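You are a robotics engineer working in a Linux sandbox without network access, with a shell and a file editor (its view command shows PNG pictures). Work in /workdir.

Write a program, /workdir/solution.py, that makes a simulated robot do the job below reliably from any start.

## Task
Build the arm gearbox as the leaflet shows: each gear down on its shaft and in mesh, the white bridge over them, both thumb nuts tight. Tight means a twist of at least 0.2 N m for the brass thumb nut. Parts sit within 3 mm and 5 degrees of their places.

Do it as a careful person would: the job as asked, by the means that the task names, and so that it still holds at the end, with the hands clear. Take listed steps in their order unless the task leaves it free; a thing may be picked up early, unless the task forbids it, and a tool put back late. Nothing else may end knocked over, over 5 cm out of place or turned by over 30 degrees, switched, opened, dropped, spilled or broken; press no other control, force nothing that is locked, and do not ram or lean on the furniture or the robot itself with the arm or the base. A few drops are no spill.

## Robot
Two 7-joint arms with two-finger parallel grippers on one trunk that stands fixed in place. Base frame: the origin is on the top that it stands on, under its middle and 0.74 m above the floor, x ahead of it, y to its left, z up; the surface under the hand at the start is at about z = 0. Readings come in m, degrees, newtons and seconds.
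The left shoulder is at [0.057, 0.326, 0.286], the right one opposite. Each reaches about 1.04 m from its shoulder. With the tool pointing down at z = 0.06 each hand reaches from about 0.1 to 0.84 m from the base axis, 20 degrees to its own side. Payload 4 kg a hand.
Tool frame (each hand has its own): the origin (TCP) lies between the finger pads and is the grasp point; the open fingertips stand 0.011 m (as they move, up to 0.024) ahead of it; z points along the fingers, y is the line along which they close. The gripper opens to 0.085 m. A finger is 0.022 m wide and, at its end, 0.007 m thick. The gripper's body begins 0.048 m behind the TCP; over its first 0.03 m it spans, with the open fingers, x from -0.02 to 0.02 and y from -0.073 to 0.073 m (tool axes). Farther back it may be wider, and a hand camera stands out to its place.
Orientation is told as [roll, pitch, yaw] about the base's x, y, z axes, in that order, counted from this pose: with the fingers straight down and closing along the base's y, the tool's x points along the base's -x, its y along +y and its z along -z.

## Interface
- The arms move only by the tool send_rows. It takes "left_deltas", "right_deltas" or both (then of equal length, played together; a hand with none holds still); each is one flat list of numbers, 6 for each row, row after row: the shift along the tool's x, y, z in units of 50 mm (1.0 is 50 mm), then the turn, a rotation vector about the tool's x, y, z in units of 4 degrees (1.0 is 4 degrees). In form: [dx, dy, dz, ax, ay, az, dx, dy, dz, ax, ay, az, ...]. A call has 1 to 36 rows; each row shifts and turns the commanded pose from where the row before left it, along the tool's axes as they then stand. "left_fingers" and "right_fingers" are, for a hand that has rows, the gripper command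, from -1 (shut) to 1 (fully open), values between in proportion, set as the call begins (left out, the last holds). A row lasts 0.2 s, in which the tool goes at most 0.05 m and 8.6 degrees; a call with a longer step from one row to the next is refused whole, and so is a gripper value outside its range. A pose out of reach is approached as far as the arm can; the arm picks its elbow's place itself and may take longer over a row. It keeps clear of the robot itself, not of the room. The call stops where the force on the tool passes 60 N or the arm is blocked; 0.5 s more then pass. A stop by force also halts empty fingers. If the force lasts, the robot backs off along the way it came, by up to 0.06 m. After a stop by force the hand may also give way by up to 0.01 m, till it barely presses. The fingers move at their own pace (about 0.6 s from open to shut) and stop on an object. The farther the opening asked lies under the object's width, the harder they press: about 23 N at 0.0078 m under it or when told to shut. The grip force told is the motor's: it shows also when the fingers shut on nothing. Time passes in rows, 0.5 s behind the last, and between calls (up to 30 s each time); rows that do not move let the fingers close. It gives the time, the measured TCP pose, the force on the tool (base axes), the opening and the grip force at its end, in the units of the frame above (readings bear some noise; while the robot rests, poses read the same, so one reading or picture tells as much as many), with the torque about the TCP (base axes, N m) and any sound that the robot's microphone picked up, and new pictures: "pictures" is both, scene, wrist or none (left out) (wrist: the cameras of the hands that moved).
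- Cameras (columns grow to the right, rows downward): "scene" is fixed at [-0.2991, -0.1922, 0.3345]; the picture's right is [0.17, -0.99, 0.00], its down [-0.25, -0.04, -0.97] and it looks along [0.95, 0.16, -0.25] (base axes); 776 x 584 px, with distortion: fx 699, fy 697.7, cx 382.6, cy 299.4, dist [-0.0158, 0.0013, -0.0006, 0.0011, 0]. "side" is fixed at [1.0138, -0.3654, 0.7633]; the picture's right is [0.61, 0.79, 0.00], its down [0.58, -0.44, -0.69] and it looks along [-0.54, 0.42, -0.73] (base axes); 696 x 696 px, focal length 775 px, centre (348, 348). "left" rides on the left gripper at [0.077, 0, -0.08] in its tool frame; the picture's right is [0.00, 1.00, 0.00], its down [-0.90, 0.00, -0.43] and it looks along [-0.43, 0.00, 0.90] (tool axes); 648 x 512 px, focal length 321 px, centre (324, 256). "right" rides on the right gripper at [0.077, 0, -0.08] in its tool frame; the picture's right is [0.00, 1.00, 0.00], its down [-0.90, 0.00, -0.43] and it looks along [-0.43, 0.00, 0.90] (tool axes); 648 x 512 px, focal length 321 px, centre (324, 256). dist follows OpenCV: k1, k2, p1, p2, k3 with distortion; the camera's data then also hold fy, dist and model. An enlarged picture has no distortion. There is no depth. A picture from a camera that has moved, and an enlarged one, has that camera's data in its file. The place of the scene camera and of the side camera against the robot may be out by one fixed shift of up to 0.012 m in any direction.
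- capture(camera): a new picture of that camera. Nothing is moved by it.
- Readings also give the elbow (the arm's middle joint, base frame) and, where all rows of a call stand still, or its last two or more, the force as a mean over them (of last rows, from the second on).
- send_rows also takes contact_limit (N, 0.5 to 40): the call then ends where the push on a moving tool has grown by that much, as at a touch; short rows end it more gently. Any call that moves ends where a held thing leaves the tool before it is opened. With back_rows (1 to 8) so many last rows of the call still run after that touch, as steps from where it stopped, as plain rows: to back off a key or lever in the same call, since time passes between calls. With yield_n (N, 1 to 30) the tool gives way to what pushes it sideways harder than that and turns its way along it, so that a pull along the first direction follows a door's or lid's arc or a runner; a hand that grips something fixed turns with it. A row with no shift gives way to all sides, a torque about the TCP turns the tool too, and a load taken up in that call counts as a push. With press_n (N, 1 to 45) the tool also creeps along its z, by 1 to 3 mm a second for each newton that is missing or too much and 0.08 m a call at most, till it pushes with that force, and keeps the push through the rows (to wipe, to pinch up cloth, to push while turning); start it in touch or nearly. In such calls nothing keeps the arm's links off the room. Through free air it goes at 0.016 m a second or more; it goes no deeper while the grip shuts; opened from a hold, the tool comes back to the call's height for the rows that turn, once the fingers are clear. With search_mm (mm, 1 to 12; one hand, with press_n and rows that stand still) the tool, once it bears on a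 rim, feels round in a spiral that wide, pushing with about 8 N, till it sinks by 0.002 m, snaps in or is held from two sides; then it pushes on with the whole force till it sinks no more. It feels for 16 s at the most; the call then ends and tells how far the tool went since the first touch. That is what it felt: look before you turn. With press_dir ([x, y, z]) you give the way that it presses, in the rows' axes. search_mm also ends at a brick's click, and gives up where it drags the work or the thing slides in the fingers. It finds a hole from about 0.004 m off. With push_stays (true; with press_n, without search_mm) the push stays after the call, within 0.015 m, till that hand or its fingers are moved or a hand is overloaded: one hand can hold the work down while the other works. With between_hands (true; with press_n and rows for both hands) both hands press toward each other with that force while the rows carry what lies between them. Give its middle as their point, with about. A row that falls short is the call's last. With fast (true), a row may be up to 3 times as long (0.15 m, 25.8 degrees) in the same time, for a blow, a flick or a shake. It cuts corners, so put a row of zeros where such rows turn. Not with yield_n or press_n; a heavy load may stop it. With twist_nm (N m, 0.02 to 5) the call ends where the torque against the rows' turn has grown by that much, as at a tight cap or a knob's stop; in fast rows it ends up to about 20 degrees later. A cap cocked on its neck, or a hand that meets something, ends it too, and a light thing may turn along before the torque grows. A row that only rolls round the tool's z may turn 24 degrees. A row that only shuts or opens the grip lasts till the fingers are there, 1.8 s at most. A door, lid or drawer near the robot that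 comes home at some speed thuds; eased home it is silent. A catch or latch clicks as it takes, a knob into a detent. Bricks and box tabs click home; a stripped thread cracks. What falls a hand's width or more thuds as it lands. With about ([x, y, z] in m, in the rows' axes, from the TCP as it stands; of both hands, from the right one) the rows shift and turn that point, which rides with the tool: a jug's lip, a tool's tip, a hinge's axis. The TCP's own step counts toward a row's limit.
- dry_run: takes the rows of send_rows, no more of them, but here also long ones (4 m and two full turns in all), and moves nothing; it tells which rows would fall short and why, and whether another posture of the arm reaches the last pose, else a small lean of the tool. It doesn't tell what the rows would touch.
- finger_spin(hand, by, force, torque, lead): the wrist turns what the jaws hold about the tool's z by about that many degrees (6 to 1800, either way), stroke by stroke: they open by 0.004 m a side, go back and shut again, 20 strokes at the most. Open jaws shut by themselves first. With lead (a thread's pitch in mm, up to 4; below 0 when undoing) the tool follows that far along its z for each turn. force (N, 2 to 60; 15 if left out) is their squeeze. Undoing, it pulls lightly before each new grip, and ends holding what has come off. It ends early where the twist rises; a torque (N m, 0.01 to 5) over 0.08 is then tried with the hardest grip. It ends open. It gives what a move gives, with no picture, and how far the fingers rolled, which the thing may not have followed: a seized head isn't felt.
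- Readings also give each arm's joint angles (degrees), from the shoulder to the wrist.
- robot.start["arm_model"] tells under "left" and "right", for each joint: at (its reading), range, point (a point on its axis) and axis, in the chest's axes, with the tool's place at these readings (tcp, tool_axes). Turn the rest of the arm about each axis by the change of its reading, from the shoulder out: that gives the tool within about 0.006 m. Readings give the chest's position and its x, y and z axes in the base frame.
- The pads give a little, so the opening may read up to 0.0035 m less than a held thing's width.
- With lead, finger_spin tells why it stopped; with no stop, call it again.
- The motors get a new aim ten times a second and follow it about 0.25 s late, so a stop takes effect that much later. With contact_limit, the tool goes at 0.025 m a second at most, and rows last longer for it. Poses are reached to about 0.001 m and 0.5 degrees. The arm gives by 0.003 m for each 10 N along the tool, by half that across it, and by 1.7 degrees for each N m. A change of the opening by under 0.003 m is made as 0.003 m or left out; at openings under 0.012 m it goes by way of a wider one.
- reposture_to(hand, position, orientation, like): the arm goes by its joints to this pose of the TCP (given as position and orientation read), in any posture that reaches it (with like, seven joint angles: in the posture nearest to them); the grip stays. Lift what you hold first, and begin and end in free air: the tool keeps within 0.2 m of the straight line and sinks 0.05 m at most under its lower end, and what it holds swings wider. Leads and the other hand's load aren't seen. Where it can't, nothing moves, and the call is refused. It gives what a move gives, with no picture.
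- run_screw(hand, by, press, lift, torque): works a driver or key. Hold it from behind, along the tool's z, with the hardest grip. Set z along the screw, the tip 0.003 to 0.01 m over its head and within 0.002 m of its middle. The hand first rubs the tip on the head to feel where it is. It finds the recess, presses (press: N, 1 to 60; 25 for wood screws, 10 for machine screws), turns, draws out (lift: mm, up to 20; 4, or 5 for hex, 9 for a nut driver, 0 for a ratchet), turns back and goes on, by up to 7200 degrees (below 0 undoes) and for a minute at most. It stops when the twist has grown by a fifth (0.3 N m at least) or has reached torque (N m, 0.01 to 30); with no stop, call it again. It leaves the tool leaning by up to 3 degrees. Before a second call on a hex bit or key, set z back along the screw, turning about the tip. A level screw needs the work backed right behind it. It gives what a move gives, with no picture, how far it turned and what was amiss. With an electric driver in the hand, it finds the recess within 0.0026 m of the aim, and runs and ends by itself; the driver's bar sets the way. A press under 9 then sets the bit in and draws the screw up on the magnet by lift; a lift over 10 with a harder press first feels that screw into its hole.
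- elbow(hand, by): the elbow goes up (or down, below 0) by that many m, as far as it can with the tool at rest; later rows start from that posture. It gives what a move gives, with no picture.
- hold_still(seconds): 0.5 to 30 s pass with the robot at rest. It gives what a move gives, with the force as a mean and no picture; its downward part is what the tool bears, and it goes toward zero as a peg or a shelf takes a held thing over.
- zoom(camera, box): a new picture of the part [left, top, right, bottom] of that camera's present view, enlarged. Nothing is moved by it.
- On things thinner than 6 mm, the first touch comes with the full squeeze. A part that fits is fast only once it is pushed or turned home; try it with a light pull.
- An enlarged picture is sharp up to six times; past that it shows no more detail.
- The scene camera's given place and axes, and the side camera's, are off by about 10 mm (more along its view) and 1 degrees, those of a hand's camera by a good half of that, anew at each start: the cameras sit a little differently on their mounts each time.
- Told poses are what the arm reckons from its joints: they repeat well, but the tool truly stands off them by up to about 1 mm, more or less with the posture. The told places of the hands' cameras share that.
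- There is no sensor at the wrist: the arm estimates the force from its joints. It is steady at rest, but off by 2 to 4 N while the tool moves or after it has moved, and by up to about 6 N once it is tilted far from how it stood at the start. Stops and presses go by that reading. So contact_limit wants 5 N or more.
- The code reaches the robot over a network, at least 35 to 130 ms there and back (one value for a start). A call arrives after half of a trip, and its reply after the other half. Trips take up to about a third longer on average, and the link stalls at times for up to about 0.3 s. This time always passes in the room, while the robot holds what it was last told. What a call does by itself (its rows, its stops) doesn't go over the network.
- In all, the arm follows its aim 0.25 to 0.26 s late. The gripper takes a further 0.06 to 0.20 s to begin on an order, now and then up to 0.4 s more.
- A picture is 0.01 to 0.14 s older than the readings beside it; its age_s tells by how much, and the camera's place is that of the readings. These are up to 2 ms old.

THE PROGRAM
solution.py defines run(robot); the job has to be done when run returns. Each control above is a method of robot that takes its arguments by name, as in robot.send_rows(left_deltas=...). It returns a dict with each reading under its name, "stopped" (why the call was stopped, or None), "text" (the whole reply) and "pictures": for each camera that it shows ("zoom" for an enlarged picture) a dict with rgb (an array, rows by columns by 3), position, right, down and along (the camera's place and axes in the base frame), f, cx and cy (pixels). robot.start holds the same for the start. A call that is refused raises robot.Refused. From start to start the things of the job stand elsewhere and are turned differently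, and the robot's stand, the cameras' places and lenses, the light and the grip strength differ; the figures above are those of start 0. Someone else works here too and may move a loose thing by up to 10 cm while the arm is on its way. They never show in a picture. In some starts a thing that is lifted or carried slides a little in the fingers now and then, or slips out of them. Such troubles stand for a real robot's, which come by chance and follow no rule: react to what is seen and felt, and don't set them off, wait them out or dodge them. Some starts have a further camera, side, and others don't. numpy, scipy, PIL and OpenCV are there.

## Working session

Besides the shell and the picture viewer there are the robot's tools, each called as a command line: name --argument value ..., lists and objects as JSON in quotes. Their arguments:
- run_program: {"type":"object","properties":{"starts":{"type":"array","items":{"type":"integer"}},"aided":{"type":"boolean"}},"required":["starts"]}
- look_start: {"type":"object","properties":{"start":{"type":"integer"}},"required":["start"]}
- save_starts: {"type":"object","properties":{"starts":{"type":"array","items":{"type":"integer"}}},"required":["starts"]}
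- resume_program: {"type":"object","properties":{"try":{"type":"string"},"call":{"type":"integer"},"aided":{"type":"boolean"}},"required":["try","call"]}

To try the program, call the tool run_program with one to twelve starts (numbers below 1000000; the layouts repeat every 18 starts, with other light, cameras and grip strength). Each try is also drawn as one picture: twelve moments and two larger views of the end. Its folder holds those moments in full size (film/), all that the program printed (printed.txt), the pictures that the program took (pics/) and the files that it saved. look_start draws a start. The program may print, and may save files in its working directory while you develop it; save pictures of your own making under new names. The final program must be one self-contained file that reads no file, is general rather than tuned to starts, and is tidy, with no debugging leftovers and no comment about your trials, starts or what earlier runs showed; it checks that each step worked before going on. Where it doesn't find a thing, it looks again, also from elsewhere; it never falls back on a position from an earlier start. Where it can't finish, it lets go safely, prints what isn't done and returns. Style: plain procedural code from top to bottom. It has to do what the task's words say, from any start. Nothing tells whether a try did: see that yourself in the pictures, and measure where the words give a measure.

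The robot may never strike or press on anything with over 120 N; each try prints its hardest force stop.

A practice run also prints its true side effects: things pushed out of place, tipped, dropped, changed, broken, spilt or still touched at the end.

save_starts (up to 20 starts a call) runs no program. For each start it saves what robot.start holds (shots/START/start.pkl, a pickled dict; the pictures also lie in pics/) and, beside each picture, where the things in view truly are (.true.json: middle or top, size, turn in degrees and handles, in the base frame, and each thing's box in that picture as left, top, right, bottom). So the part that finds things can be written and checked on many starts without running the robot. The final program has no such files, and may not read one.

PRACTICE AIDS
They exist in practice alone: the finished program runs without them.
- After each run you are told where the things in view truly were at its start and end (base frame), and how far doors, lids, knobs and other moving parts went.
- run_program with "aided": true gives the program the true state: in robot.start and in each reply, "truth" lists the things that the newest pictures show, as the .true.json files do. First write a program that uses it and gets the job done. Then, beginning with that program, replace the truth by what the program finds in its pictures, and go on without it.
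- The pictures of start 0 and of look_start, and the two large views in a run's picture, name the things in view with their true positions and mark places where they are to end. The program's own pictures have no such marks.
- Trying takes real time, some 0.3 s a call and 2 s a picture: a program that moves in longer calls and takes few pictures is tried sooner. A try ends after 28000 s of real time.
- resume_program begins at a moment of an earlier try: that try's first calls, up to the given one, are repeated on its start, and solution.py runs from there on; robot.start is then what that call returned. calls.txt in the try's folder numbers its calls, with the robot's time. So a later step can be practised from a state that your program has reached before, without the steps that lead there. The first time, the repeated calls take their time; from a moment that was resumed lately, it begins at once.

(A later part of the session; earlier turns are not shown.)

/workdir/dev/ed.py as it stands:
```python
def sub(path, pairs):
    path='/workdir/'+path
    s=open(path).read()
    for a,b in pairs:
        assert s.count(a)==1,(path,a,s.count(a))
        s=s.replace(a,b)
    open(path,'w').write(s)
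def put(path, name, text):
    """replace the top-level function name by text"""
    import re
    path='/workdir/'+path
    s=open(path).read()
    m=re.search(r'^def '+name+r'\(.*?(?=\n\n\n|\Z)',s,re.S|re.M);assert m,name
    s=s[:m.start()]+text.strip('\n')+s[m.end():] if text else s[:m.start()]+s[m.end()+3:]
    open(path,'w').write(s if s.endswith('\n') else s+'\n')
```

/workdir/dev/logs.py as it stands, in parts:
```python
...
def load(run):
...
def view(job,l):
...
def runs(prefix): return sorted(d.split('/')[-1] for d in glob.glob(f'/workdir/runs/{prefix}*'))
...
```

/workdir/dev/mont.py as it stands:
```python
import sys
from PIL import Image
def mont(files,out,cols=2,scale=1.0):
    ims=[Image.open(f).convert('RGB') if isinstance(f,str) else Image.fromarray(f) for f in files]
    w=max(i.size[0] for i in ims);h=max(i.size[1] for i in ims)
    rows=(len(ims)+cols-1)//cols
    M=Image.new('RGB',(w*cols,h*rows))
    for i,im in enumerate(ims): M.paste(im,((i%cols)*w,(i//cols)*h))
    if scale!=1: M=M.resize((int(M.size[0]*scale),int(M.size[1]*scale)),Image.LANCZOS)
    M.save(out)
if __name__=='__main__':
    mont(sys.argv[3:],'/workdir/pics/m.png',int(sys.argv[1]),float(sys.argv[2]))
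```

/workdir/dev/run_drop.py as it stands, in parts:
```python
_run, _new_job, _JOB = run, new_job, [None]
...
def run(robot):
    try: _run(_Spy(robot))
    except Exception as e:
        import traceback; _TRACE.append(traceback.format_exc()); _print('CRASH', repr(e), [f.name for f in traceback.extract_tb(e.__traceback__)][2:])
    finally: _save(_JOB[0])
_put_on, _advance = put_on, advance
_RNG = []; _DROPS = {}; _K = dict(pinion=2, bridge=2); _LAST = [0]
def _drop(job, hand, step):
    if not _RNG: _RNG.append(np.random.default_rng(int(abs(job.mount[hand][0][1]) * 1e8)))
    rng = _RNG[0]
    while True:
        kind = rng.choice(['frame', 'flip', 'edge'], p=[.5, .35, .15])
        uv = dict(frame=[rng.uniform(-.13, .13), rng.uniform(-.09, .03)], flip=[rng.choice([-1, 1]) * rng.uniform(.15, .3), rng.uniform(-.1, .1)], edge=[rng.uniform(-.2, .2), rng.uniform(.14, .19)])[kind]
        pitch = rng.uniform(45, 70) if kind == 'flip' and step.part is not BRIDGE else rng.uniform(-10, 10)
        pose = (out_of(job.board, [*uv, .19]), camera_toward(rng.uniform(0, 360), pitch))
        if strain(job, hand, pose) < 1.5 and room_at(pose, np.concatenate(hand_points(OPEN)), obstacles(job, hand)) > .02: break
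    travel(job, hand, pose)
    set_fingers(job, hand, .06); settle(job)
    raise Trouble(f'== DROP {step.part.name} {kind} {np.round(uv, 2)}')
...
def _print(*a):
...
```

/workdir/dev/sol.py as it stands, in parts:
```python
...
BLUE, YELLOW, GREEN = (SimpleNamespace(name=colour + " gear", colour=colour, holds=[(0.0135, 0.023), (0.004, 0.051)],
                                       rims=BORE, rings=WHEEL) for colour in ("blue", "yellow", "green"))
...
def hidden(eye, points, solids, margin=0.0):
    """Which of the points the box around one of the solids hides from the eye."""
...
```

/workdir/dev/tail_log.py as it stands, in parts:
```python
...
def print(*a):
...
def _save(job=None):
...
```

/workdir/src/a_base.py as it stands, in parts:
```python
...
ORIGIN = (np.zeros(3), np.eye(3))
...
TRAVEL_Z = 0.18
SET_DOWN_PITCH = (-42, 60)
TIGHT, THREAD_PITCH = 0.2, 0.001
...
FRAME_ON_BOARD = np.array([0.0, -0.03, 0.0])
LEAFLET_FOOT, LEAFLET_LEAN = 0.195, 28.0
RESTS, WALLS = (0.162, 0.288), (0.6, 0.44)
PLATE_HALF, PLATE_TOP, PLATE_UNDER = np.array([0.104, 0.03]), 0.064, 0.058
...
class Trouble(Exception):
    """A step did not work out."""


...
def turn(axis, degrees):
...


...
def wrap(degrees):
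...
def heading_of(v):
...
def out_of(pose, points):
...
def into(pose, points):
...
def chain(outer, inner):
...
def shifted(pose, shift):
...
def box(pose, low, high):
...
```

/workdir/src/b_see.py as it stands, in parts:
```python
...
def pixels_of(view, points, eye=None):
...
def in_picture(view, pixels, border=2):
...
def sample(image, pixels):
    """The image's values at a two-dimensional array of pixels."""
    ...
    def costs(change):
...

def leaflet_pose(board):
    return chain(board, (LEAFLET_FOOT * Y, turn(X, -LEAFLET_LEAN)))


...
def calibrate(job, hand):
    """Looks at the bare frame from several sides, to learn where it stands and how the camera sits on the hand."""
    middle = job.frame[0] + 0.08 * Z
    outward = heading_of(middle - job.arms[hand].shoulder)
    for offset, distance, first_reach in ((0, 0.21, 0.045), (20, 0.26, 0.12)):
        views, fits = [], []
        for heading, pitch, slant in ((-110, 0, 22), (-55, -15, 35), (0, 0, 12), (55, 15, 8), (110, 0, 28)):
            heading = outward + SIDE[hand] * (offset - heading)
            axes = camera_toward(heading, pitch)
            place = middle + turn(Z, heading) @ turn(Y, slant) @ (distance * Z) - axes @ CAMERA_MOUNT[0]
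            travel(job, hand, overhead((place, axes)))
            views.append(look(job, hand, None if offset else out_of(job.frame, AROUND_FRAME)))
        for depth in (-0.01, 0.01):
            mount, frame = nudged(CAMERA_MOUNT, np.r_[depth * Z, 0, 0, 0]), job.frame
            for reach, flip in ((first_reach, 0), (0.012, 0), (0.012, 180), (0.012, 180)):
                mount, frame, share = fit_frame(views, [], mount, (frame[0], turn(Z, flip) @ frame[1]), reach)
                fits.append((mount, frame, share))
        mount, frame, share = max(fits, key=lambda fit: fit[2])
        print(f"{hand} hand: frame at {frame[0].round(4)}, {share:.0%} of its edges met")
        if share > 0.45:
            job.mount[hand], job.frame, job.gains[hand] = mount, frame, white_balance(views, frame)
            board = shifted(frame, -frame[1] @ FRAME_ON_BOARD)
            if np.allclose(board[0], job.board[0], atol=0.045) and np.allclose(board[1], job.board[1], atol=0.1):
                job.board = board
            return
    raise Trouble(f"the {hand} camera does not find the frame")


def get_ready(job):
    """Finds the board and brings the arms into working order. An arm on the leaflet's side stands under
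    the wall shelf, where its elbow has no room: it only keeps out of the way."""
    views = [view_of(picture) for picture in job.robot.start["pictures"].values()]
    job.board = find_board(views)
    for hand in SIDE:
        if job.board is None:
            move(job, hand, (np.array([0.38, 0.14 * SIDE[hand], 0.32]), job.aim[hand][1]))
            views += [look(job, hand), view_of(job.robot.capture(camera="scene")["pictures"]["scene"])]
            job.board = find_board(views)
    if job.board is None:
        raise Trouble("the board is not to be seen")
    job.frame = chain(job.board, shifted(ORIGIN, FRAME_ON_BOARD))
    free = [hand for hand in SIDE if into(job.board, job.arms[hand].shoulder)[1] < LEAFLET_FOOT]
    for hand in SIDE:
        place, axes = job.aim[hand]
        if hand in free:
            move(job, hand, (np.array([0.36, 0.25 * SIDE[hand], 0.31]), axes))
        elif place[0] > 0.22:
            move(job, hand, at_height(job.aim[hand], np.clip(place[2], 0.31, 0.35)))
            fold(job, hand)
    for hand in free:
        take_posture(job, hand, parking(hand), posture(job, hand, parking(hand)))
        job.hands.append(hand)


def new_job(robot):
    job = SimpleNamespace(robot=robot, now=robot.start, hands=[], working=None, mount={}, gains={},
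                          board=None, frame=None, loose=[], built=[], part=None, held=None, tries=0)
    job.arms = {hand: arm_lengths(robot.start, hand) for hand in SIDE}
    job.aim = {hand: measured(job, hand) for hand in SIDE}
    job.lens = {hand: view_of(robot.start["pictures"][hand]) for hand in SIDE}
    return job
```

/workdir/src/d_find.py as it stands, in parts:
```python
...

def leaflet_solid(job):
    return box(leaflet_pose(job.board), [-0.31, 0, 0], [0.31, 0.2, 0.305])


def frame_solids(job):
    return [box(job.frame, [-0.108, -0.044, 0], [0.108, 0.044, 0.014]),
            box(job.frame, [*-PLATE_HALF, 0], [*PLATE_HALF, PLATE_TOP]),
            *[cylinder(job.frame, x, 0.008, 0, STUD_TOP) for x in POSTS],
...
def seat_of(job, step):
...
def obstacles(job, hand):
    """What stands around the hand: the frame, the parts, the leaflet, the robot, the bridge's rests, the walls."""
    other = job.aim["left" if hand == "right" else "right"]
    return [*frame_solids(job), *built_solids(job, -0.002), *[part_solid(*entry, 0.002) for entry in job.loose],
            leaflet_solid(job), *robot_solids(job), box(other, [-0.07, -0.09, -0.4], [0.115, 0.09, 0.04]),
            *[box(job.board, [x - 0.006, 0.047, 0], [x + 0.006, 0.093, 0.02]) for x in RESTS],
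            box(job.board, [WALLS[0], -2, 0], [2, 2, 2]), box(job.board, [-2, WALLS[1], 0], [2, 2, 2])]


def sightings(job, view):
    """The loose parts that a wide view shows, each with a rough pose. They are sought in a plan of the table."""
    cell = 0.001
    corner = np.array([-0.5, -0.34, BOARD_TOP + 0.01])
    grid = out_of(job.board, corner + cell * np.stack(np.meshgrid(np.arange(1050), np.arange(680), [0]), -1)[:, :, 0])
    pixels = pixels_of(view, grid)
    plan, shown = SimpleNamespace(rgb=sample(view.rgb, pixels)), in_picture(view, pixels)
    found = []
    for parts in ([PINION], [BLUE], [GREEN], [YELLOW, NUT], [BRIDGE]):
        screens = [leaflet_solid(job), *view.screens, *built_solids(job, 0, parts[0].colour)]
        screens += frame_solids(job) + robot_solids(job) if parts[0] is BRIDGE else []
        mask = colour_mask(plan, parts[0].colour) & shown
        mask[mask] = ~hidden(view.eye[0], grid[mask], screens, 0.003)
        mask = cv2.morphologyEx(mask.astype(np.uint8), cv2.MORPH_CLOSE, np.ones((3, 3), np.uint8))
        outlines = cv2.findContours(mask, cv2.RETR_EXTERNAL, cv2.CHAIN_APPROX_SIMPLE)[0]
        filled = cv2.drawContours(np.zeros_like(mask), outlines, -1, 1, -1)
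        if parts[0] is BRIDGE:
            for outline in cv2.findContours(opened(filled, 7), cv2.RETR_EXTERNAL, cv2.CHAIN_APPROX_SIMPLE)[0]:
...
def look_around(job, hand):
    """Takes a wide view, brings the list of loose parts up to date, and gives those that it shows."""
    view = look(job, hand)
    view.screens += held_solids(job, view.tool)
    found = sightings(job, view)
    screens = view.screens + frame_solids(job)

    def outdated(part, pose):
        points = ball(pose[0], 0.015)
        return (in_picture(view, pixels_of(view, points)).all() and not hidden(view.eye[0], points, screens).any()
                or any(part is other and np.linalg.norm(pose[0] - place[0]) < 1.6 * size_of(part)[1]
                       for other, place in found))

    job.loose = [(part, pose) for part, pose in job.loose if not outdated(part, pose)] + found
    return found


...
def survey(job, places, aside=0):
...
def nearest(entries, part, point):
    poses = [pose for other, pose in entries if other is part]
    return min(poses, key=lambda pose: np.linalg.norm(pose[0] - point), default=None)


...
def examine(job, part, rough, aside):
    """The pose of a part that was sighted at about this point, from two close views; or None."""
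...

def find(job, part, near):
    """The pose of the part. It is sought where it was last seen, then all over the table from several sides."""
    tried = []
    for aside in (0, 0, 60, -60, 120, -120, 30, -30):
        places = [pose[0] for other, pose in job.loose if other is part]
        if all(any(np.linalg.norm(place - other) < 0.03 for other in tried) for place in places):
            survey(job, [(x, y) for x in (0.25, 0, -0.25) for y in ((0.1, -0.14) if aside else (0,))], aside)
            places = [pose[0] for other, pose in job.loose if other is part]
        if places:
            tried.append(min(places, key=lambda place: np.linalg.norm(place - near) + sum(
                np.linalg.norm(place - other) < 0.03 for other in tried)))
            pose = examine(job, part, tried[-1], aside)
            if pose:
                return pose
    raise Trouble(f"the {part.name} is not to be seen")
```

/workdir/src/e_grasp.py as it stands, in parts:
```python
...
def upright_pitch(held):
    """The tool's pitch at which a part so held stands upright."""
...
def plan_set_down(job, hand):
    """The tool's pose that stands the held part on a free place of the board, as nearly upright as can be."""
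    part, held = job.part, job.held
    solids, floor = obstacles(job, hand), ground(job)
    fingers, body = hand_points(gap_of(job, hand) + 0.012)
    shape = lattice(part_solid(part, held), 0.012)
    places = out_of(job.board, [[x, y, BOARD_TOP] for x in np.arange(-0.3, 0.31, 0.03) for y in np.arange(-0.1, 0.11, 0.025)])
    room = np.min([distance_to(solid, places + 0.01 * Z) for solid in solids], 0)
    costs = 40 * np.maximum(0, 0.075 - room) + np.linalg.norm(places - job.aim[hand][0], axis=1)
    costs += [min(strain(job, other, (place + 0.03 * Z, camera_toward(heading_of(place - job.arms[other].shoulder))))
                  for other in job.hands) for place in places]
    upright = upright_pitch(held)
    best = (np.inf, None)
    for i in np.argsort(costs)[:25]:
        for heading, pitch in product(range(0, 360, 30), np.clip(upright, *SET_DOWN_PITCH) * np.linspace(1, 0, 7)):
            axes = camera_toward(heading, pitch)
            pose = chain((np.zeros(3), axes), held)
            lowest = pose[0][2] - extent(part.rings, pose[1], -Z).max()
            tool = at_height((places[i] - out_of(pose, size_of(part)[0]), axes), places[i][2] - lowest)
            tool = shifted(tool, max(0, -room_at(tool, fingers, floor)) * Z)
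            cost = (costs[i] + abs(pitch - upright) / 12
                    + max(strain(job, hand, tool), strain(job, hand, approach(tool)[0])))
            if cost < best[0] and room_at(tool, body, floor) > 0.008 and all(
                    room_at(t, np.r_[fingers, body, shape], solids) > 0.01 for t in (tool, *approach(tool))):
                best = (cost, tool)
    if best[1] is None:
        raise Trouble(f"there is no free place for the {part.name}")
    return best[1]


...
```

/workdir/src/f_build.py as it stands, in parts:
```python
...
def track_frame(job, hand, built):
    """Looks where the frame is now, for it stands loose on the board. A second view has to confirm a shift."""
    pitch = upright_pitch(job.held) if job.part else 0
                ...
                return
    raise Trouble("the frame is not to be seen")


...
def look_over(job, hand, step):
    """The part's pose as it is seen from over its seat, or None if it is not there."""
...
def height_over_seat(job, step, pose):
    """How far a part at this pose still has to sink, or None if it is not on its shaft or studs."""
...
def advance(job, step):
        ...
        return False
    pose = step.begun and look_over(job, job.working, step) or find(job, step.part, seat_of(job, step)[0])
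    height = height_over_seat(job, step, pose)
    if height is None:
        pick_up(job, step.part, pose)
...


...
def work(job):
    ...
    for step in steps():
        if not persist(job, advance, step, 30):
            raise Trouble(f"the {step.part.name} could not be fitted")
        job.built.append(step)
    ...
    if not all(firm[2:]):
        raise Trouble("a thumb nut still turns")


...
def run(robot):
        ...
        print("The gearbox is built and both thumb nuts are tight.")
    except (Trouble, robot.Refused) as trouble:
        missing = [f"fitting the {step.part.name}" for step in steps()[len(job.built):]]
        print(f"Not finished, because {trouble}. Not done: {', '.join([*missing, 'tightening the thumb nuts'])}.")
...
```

View /workdir/start0/pics/000_side.png

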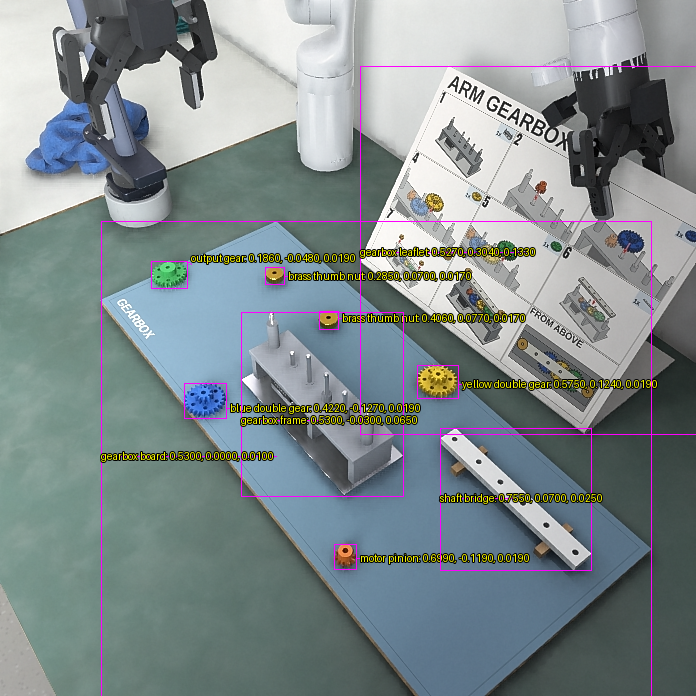

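```bash
cd /workdir/dev; cp -r ../src src_v3; cat > e1.py <<'EOF'
from ed import *
sub('src/a_base.py',[('''    """A step did not work out."""
''','''    """A step did not work out, and is to be tried again."""


class Impasse(Exception):
    """The job cannot be finished."""
'''),('SET_DOWN_PITCH = (-42, 60)','SET_DOWN_PITCH = (-47, 67)')])
sub('src/b_see.py',[('raise Trouble(f"the {hand} camera does not find the frame")','raise Impasse(f"the {hand} camera does not find the frame")'),
 ('raise Trouble("the board is not to be seen")','raise Impasse("the board is not to be seen")')])
sub('src/d_find.py',[('raise Trouble(f"the {part.name} is not to be seen")','raise Impasse(f"the {part.name} is not to be seen")')])
sub('src/f_build.py',[('raise Trouble("the frame is not to be seen")','raise Impasse("the frame is not to be seen")'),
 ('raise Trouble(f"the {step.part.name} could not be fitted")','raise Impasse(f"the {step.part.name} could not be fitted")'),
 ('raise Trouble("a thumb nut still turns")','raise Impasse("a thumb nut still turns")'),
 ('except (Trouble, robot.Refused) as trouble:\n        missing','except (Trouble, Impasse, robot.Refused) as trouble:\n        missing')])
EOF
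python3 e1.py; cat slips.py | head -30; python3 slips.py 017 018 023 024 2>&1 | tail -40
```

```text
import re,glob,sys,numpy as np
for f in sum([sorted(glob.glob(f'/workdir/runs/{p}*/trace.txt')) for p in sys.argv[1:]],[]):
    L=open(f).read().split('\n');t0=0;p0=None;last=None
    for i,l in enumerate(L):
        if l.startswith('#'): last=l
        if "_fingers': -1.0" in l: t0=float(re.search(r't=(\S+)',l)[1]);p0=np.array(eval(re.search(r' at (\[.*?\])',l)[1]))
        if 'TROUBLE' in l and ('left the tool' in l or 'slipped out' in l):
            p=np.array(eval(re.search(r' at (\[.*?\])',last)[1]));nx=[x for x in L[i:] if ', tilted' in x][:1]
            m=nx and re.search(r'p\d+ (.*) at \[(.*?)\], tilted (\d+)',nx[0]);q=m and np.array([float(x) for x in m[2].split()])
            print(f.split('/')[-2],last.split()[0],last.split()[3][:4],f"dt {float(re.search(r't=(\S+)',last)[1])-t0:.0f} way {np.linalg.norm((p-p0)[:2]):.2f} z {p[2]:.2f}",m and f"{m[1]} landed {np.linalg.norm((q-p)[:2]):.2f} from hand, {np.linalg.norm((q-p0)[:2]):.2f} from origin, tilt {m[3]}")
017_start2 #72 repo dt 6 way 0.06 z 0.18 pinion landed 0.01 from hand, 0.05 from origin, tilt 0
017_start2 #363 send dt 2 way 0.00 z 0.17 thumb nut landed 0.01 from hand, 0.01 from origin, tilt 1
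018_start2 #77 repo dt 5 way 0.07 z 0.18 pinion landed 0.01 from hand, 0.06 from origin, tilt 0
018_start3 #361 send dt 1 way 0.00 z 0.06 thumb nut landed 0.00 from hand, 0.00 from origin, tilt 1
018_start3 #398 repo dt 6 way 0.11 z 0.18 thumb nut landed 0.00 from hand, 0.12 from origin, tilt 0
023_start2 #118 send dt 2 way 0.02 z 0.18 blue gear landed 0.01 from hand, 0.01 from origin, tilt 0
023_start2 #271 send dt 1 way 0.00 z 0.07 bridge landed 0.00 from hand, 0.00 from origin, tilt 1
023_start2 #336 send dt 2 way 0.00 z 0.17 thumb nut landed 0.02 from hand, 0.02 from origin, tilt 1
023_start2 #358 send dt 1 way 0.00 z 0.06 thumb nut landed 0.00 from hand, 0.00 from origin, tilt 1
024_start10 #325 repo dt 5 way 0.04 z 0.18 thumb nut landed 0.01 from hand, 0.03 from origin, tilt 0
024_start10 #347 send dt 2 way 0.00 z 0.06 thumb nut landed 0.00 from hand, 0.00 from origin, tilt 0
024_start13 #303 send dt 2 way 0.01 z 0.17 bridge landed 0.01 from hand, 0.01 from origin, tilt 1
024_start13 #443 send dt 2 way 0.00 z 0.06 thumb nut landed 0.00 from hand, 0.00 from origin, tilt 1
024_start16 #249 send dt 2 way 0.00 z 0.07 bridge landed 0.01 from hand, 0.00 from origin, tilt 1
024_start16 #389 send dt 3 way 0.02 z 0.18 thumb nut landed 0.09 from hand, 0.11 from origin, tilt 180
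024_start17 #209 repo dt 6 way 0.08 z 0.18 green gear landed 0.01 from hand, 0.07 from origin, tilt 0
024_start17 #325 repo dt 6 way 0.09 z 0.18 thumb nut landed 0.00 from hand, 0.09 from origin, tilt 1
```

```bash
cd /workdir/dev; cat > e2.py <<'EOF'
from ed import *
sub('src/f_build.py',[('raise Impasse("the frame is not to be seen")','raise Trouble("the frame is not to be seen")'),
('''    pose = step.begun and look_over(job, job.working, step) or find(job, step.part, seat_of(job, step)[0])
    height = height_over_seat(job, step, pose)
''','''    begun, step.begun = step.begun, False
    pose = begun and look_over(job, job.working, step) or find(job, step.part, seat_of(job, step)[0])
    height = height_over_seat(job, step, pose)
    step.begun = height is not None
'''),('advance, step, 30)','advance, step, 25)')])
sub('src/a_base.py',[('LEAFLET_FOOT, LEAFLET_LEAN = 0.195, 28.0\n','''LEAFLET_FOOT, LEAFLET_LEAN, LEAFLET_WIDTH = 0.195, 28.0, 0.42
LEAFLET_LINE = np.array([[x, LEAFLET_FOOT + 0.015, 0] for x in np.arange(-0.32, 0.325, 0.01)])
''')])
sub('src/b_see.py',[('''    job.arms = {hand: arm''','''    job.bare = np.zeros(len(LEAFLET_LINE), bool)
    job.arms = {hand: arm''')])
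put('src/d_find.py','leaflet_solid','''
def leaflet_solid(job):
    """The room that the leaflet may take up: those stretches of its line where the least bare table was seen."""
    bare = np.convolve(job.bare, np.ones(round(LEAFLET_WIDTH / 0.01)), "valid")
    first, last = LEAFLET_LINE[np.flatnonzero(bare == bare.min())[[0, -1]], 0]
    return box(leaflet_pose(job.board), [first - 0.015, 0, 0], [last + LEAFLET_WIDTH + 0.005, 0.2, 0.305])
''')
sub('src/d_find.py',[('''    found = sightings(job, view)
    screens =''','''    pixels = pixels_of(view, out_of(job.board, LEAFLET_LINE))
    red, green, _ = sample(view.rgb, pixels[None])[0].T
    job.bare |= in_picture(view, pixels) & (red < 0.85 * green) & (green > 40)
    found = sightings(job, view)
    screens ='''),
('poses = [pose for other, pose in entries if other is part]','poses = [pose for other, pose in entries if other.colour == part.colour]')])
put('src/d_find.py','find','''
def find(job, part, near):
    """The pose of the part. It is sought where it was last seen, then all over the table from several sides.
    On its edge it may have been taken for another part of its colour."""
    def likeliest():
        return min(((sum(np.linalg.norm(pose[0] - place) < 0.03 for place in tried) + (other is not part) / 2,
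                     np.linalg.norm(pose[0] - near), *pose[0])
                    for other, pose in job.loose if other.colour == part.colour), default=(np.inf,))

    tried = []
    for aside in (0, 0, 60, -60, 120, -120, 30, -30):
        if likeliest()[0] > 0:
            survey(job, [(x, y) for x in (0.25, 0, -0.25) for y in ((0.1, -0.14) if aside else (0,))], aside)
        if likeliest()[0] < np.inf:
            tried.append(np.array(likeliest()[2:]))
            pose = examine(job, part, tried[-1], aside)
            if pose:
                return pose
    raise Impasse(f"the {part.name} is not to be seen")
''')
sub('src/e_grasp.py',[('''        for heading, pitch in product(range(0, 360, 30), np.clip(upright, *SET_DOWN_PITCH) * np.linspace(1, 0, 7)):
''','''        for heading, pitch in product(range(0, 360, 30), pitches):
'''),('''    upright = upright_pitch(held)
    best''','''    upright = upright_pitch(held)
    on_edge = upright - np.copysign(90, upright)
    pitches = [*np.clip(upright, *SET_DOWN_PITCH) * np.linspace(1, 0, 9), np.clip(on_edge, *SET_DOWN_PITCH)]
    best'''),('''            cost = (costs[i] + abs(pitch - upright) / 12
''','''            topples_back = abs(pitch - upright) > 70 and pitch != on_edge
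            cost = (costs[i] + abs(pitch - upright) / 12 + 4 * topples_back
''')])
EOF
python3 e2.py; cd ..; sh mk.sh; cd dev; cat > t_leaf2.py <<'EOF'
import sys
from logs import *
for run in sum([runs(p) for p in sys.argv[1:]],[]):
    try: job,log=load(run)
    except Exception as e: continue
    if not job.mount: continue
    job.bare=np.zeros(len(LEAFLET_LINE),bool);T=[t for l in log for t in (l['truth'] or []) if t['name']=='gearbox leaflet']
    q=into(job.board,T[0]['centre']);o=[];ratios=[[],[]]
    for l in [l for l in log if l['tag']=='look_around']:
        v=view(job,l)
        pixels = pixels_of(v, out_of(job.board, LEAFLET_LINE))
        red, green, _ = sample(v.rgb, pixels[None])[0].T
        job.bare |= in_picture(v, pixels) & (red < 0.85 * green) & (green > 40)
        s=leaflet_solid(job);c=into(job.board,s[0][0])[0];e=f"{100*(q[0]-.21-c+s[1][0]):.0f}/{100*(c+s[1][0]-q[0]-.21):.0f}"
        if e not in o[-1:]: o.append(e)
    print(run,round(q[0],2),round(q[1],3),round(wrap(T[0]['yaw']-heading_of(job.board[1][:,0]))),*o,''.join('.#'[int(not b)] for b in job.bare))
EOF
python3 t_leaf2.py 023 024
```

```text
023_start0 -0.0 0.304 2 12/-10 12/-0 12/1 ...........#######################.............................##
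023_start2 -0.01 0.3 -2 11/14 11/3 7/3 1/3 1/4 1/13 ......................###.##########################.............
023_start4 -0.02 0.301 3 11/-9 11/-1 ........##############################........................###
023_start5 0.0 0.306 -3 3/0 2/2 2/12 ...............#.................####################...........#
023_start6 -0.06 0.306 2 6/19 6/-4 6/1 6/2 ......################...........................................
023_start8 0.03 0.308 3 16/9 16/-14 16/1 ...............################..................................
023_start9 -0.04 0.305 3 9/16 9/-7 9/-5 9/-1 9/0 9/1 ........###################......................................
024_start10 0.02 0.304 -4 -9/11 .................................######################........##
024_start11 -0.07 0.303 -3 2/3 2/19 .........#............########################.................##
024_start13 -0.02 0.314 0 10/15 10/-6 9/-6 1/3 1/15 2/15 10/15 .................................................................
024_start14 -0.02 0.316 1 10/15 10/-8 10/1 10/15 .................................................................
024_start15 -0.0 0.312 0 12/13 12/-10 12/3 12/4 ..............#..................................................
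024_start16 -0.02 0.303 -1 10/15 10/2 8/2 8/1 2/1 1/5 .............#.#...################################..............
024_start17 0.04 0.306 1 16/9 16/-2 16/-5 13/-5 15/-11 16/-11 8/1 ...............##############.#.#................#...............
```

```bash
cd /workdir/dev; cat > t_leaf3.py <<'EOF'
import sys
from logs import *
for run in sum([runs(p) for p in sys.argv[1:]],[]):
    try: job,log=load(run)
    except Exception as e: continue
    if not job.mount: continue
    T=[t for l in log for t in (l['truth'] or []) if t['name']=='gearbox leaflet']
    q=into(job.board,T[0]['centre']);A=[];B=[]
    for l in [l for l in log if l['tag']=='look_around']:
        v=view(job,l);P=out_of(job.board, LEAFLET_LINE)
        pixels = pixels_of(v, P)
        c = sample(v.rgb, pixels[None])[0].clip(1);ok=in_picture(v, pixels)&~hidden(v.eye[0],P,v.screens,.003)
        d=abs(LEAFLET_LINE[:,0]-q[0]);r=np.c_[c[:,0]/c[:,1],c[:,2]/c[:,1],c[:,1]/100]
        A+=list(r[ok&(d<.2)]);B+=list(r[ok&(d>.23)])
    f=lambda a:' '.join('/'.join(f'{100*x:.0f}' for x in np.percentile(np.array(a)[:,k],[0,10,50,90,100])) for k in range(3)) if a else ''
    print(run,'paper',f(A),' table',f(B))
EOF
python3 t_leaf3.py 023 024
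```

```text
023_start0 paper 79/82/98/98/99 93/95/97/98/99 46/61/187/227/242  table 79/80/81/83/83 93/93/94/95/96 63/76/105/117/122
023_start2 paper 81/95/97/98/99 93/97/98/99/100 62/114/182/209/231  table 77/79/81/90/97 89/92/93/101/108 27/40/83/109/219
023_start4 paper 78/81/97/98/99 92/94/97/98/99 36/55/169/200/223  table 79/80/81/83/96 92/93/94/95/98 55/77/94/101/170
023_start5 paper 81/83/86/99/100 91/94/96/97/98 43/65/84/181/188  table 79/80/82/84/86 91/93/94/95/96 78/83/98/102/104
023_start6 paper 80/82/86/97/98 89/92/95/99/100 45/62/90/223/242  table 78/80/81/84/85 91/92/93/94/95 79/82/100/104/111
023_start8 paper 79/81/84/98/99 91/93/94/96/97 38/57/67/173/181  table 79/80/82/84/85 89/91/93/94/95 66/68/86/91/92
023_start9 paper 80/82/86/98/100 92/94/96/98/99 50/74/96/220/251  table 78/79/81/83/98 93/93/94/96/98 91/96/100/110/204
024_start10 paper 79/83/88/98/99 89/92/95/97/98 26/48/66/160/192  table 78/80/82/84/86 90/91/93/95/95 62/66/71/78/83
024_start11 paper 80/85/97/98/99 92/94/95/96/99 46/75/184/203/216  table 79/81/82/84/85 91/92/93/94/96 82/87/93/101/111
024_start13 paper 79/82/84/86/88 89/91/93/95/97 49/56/64/75/83  table 79/80/82/83/91 89/91/93/95/105 32/60/79/91/96
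024_start14 paper 80/81/83/85/86 91/92/93/94/96 80/82/89/96/102  table 79/80/81/84/91 91/92/93/93/104 36/82/89/97/102
024_start15 paper 81/82/84/85/87 91/93/94/96/97 77/79/85/93/99  table 78/80/82/83/85 91/91/92/94/95 86/90/97/102/107
024_start16 paper 83/94/96/98/99 94/97/98/99/99 73/142/201/233/254  table 78/80/81/83/84 91/93/94/94/95 82/91/123/133/143
024_start17 paper 79/83/91/97/98 90/91/94/97/98 46/51/65/187/203  table 77/79/82/84/86 90/91/93/94/94 73/75/85/97/100
```

```bash
cd /workdir/dev; cat > t_leaf4.py <<'EOF'
import sys
from logs import *
ims=[]
for run in sys.argv[1:]:
    job,log=load(run)
    T=[t for l in log for t in (l['truth'] or []) if t['name']=='gearbox leaflet'];print(run,T[0],into(job.board,T[0]['centre']).round(3))
    L=[l for l in log if l['tag']=='look_around'];row=[]
    for l in L[:3]:
        v=view(job,l);g=out_of(job.board,np.stack(np.meshgrid(np.arange(-.35,.35,.0016),np.arange(.34,.1,-.0016),[0]),-1)[:,:,0])
        p=pixels_of(v,g);im=(sample(v.rgb,p)*in_picture(v,p)[...,None]).clip(0,255).astype(np.uint8);im[int((.34-.195)/.0016),::2]=(255,0,0);row.append(im)
    ims.append(np.hstack(row))
cv2.imwrite('/workdir/pics/m.png',np.vstack(ims)[...,::-1])
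EOF
python3 t_leaf4.py 023_start0 023_start5 024_start13 024_start14 024_start10
```

```text
023_start0 {'name': 'gearbox leaflet', 'centre': [0.527, 0.304, 0.133], 'size': [0.42, 0.193, 0.265], 'yaw': 2.0, 'tilt': 0, 'foot_top_z': [0.0, 0.265]} [-0.004  0.304  0.133]
023_start5 {'name': 'gearbox leaflet', 'centre': [0.531, 0.305, 0.133], 'size': [0.42, 0.193, 0.265], 'yaw': -3.0, 'tilt': 0, 'foot_top_z': [0.0, 0.265]} [0.001 0.306 0.133]
024_start13 {'name': 'gearbox leaflet', 'centre': [0.664, -0.009, 0.133], 'size': [0.42, 0.193, 0.265], 'yaw': -90.0, 'tilt': 0, 'foot_top_z': [0.0, 0.265]} [-0.022  0.314  0.133]
024_start14 {'name': 'gearbox leaflet', 'centre': [0.665, 0.043, 0.133], 'size': [0.42, 0.193, 0.265], 'yaw': -89.0, 'tilt': 0, 'foot_top_z': [0.0, 0.265]} [-0.022  0.316  0.133]
024_start10 {'name': 'gearbox leaflet', 'centre': [0.55, 0.304, 0.133], 'size': [0.42, 0.193, 0.265], 'yaw': -4.0, 'tilt': 0, 'foot_top_z': [0.0, 0.265]} [0.02  0.304 0.133]
```

View /workdir/pics/m.png

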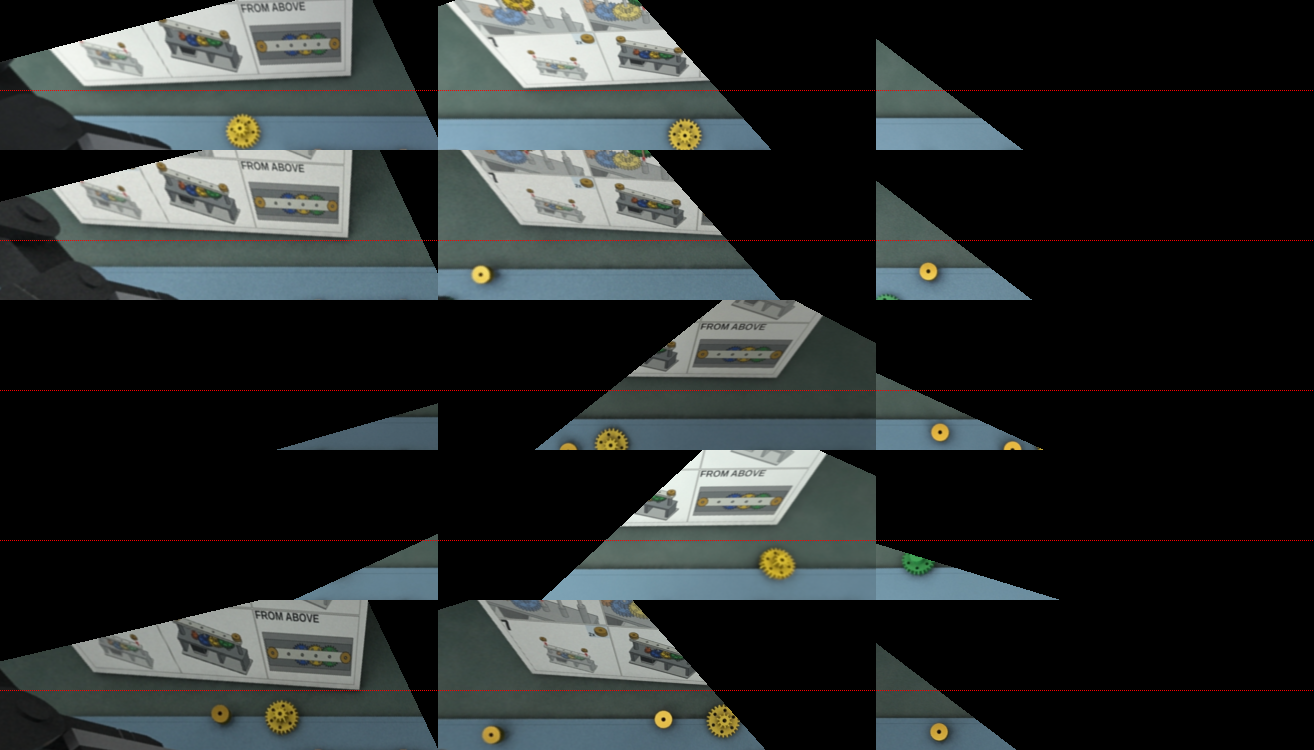

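```bash
cd /workdir/dev; cat > e3.py <<'EOF'
from ed import *
sub('src/a_base.py',[('''LEAFLET_LINE = np.array([[x, LEAFLET_FOOT + 0.015, 0] for x in np.arange(-0.32, 0.325, 0.01)])
''','''FAR_STRIP = np.array([[[x, y, 0] for x in np.arange(-0.33, 0.331, 0.005)] for y in np.arange(0.18, 0.245, 0.002)])
''')])
sub('src/b_see.py',[('''    job.bare = np.zeros(len(LEAFLET_LINE), bool)
''',''),('''board=None, frame=None, loose=[], built=[], part=None, held=None, tries=0)''','''board=None, frame=None, leaflet=None, paper=0, loose=[], built=[],
                          part=None, held=None, tries=0)'''),
('''def leaflet_pose(board):
    return chain(board, (LEAFLET_FOOT * Y, turn(X, -LEAFLET_LEAN)))
''','''def leaflet_pose(board, foot=LEAFLET_FOOT, yaw=0):
    return chain(board, (foot * Y, turn(Z, yaw) @ turn(X, -LEAFLET_LEAN)))


def leaflet_solid(pose, first, last):
    return box(pose, [first - 0.015, -0.004, 0], [last + 0.015, 0.2, 0.305])


def place_leaflet(job, view):
    """Adds the view to a plan of paper and bare table beyond the board, and finds the leaflet's foot in that plan.
    Where its ends have not been seen, the leaflet is taken to be wider."""
    points = out_of(job.board, FAR_STRIP)
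    pixels = pixels_of(view, points)
    red, green, _ = np.moveaxis(sample(view.rgb, pixels), 2, 0)
    screened = hidden(view.eye[0], points.reshape(-1, 3), view.screens, 0.005).reshape(red.shape)
    job.paper += (in_picture(view, pixels) & ~screened) * np.sign(red - 0.91 * green)
    best = -np.inf
    for foot, yaw in product(LEAFLET_FOOT + np.arange(0, 0.031, 0.002), range(-5, 6)):
        behind = FAR_STRIP[..., 1] > foot + FAR_STRIP[..., 0] * np.radians(yaw)
        paper = np.convolve((np.sign(job.paper) * behind).sum(0), np.ones(round(LEAFLET_WIDTH / 0.005)), "valid")
        score = paper.max() - abs(yaw) - 100 * foot
        if score > best:
            first, last = FAR_STRIP[0, np.flatnonzero(paper > paper.max() - 10)[[0, -1]], 0]
            best, job.leaflet = score, leaflet_solid(leaflet_pose(job.board, foot, yaw), first, last + LEAFLET_WIDTH)
'''),
('''    job.frame = chain(job.board, shifted(ORIGIN, FRAME_ON_BOARD))
''','''    job.frame = chain(job.board, shifted(ORIGIN, FRAME_ON_BOARD))
    job.leaflet = leaflet_solid(leaflet_pose(job.board), -0.3, 0.3)
''')])
put('src/d_find.py','leaflet_solid','')
sub('src/d_find.py',[('''    pixels = pixels_of(view, out_of(job.board, LEAFLET_LINE))
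    red, green, _ = sample(view.rgb, pixels[None])[0].T
    job.bare |= in_picture(view, pixels) & (red < 0.85 * green) & (green > 40)
''','''    place_leaflet(job, view)
'''),('leaflet_solid(job), *robot','job.leaflet, *robot'),('[leaflet_solid(job), *view','[job.leaflet, *view')])
EOF
python3 e3.py; cd ..; sh mk.sh; cd dev; cat > t_leaf2.py <<'EOF'
import sys,time
from logs import *
for run in sum([runs(p) for p in sys.argv[1:]],[]):
    try: job,log=load(run)
    except Exception as e: continue
    if not job.mount: continue
    job.paper=0;T=[t for l in log for t in (l['truth'] or []) if t['name']=='gearbox leaflet']
    if not T: continue
    tp=(np.array(T[0]['centre'])*[1,1,0],turn(Z,T[0]['yaw']));o=[]
    for l in [l for l in log if l['tag']=='look_around']:
        v=view(job,l);t=time.time();place_leaflet(job,v);t=time.time()-t
        s=job.leaflet;c=into(s[0],out_of(tp,[[-.21,-.0965,0],[.21,-.0965,0]]))
        e=f"{100*(c[0,0]+s[1][0]):.0f}/{100*(s[1][0]-c[1,0]):.0f}({1000*(c[0,1]+s[1][1]):.0f},{1000*(c[1,1]+s[1][1]):.0f})"
        if e not in o[-1:]: o.append(e)
    print(run,*o,round(t,2))
EOF
python3 t_leaf2.py 023 024 025
```

```text
023_start0 1/2(0,1) 3/1(5,-0) 3/1(2,3) 3/1(5,-0) 3/2(5,-0) 2/2(5,-0) 0.01
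023_start2 12/16(17,6) -1/5(4,7) -1/5(-1,8) 1/4(3,5) 2/2(3,5) 1/3(3,5) 1/4(3,5) 1/3(3,5) 0.01
023_start4 1/2(2,3) 4/1(2,3) 0.01
023_start5 1/2(2,2) 1/2(4,4) 1/2(2,2) 0.01
023_start6 8/20(9,24) 0/4(2,3) 1/4(2,3) 1/3(2,3) 2/2(2,3) 0.02
023_start8 17/9(9,29) 1/4(4,5) 3/1(4,5) 3/1(3,3) 3/1(4,5) 3/2(4,5) 0.01
023_start9 10/17(7,26) 1/3(4,3) 1/3(8,1) 5/0(4,3) 3/1(4,3) 0.01
024_start10 1/2(2,3) 1/3(2,3) 1/3(7,1) 0.01
024_start11 1/2(2,1) 2/2(4,3) 2/2(2,1) 2/2(4,3) 1/2(7,-1) 2/2(4,3) 2/2(2,1) 0.02
024_start13 11/16(23,24) 0/4(-0,8) 1/4(-0,8) 1/3(-0,8) 2/3(3,5) 2/3(-0,8) 2/2(1,3) 2/3(3,5) 2/2(1,3) 2/2(3,5) 0.02
024_start14 11/16(22,28) 1/4(1,7) 0/4(5,4) 1/3(1,7) 1/2(1,7) 2/2(1,7) 0.02
024_start15 13/14(22,23) 0/4(4,5) 0/4(7,2) 0/4(2,4) 0/4(4,5) 1/3(4,5) 0.01
024_start16 11/17(18,11) -0/5(5,5) -0/4(-0,6) -1/5(-0,6) -0/4(-0,6) 1/3(5,5) 1/3(3,3) 2/3(3,3) 1/3(5,5) 0.01
024_start17 17/10(14,20) -0/5(4,4) -0/4(1,8) -0/5(1,8) -0/5(4,4) -1/5(4,4) 0.01
025_start7 4/24(26,17) 1/3(6,3) 2/2(6,3) 2/2(4,1) 2/2(6,3) 2/2(4,1) 2/2(1,5) 2/2(6,3) 2/3(6,3) 2/2(6,3) 2/2(3,6) 0.01
```

```bash
cd /workdir/dev; cat > e4.py <<'EOF'
from ed import *
sub('src/b_see.py',[('[first - 0.015, -0.004, 0], [last + 0.015, 0.2, 0.305]','[first - 0.02, -0.004, 0], [last + 0.02, 0.2, 0.305]')])
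sub('dev/run_drop.py',[("_K = dict(pinion=2, bridge=2)","_K = {'pinion': 0, 'blue gear': 0, 'green gear': 0, 'bridge': 2}"),
("kind = rng.choice(['frame', 'flip', 'edge'], p=[.5, .35, .15])","kind = 'flip' if step.part is YELLOW else rng.choice(['frame', 'flip', 'edge'], p=[.5, .3, .2])"),
("    finally: _save(_JOB[0])","    finally: _save(_JOB[0]); import resource; _print('rss', resource.getrusage(0).ru_maxrss // 1000)")])
sub('dev/run_full.py',[("    finally: _save(_JOB[0])","    finally: _save(_JOB[0])")])
EOF
python3 e4.py; cd ..; sh mk.sh run_drop
```

```text
(no output)
```

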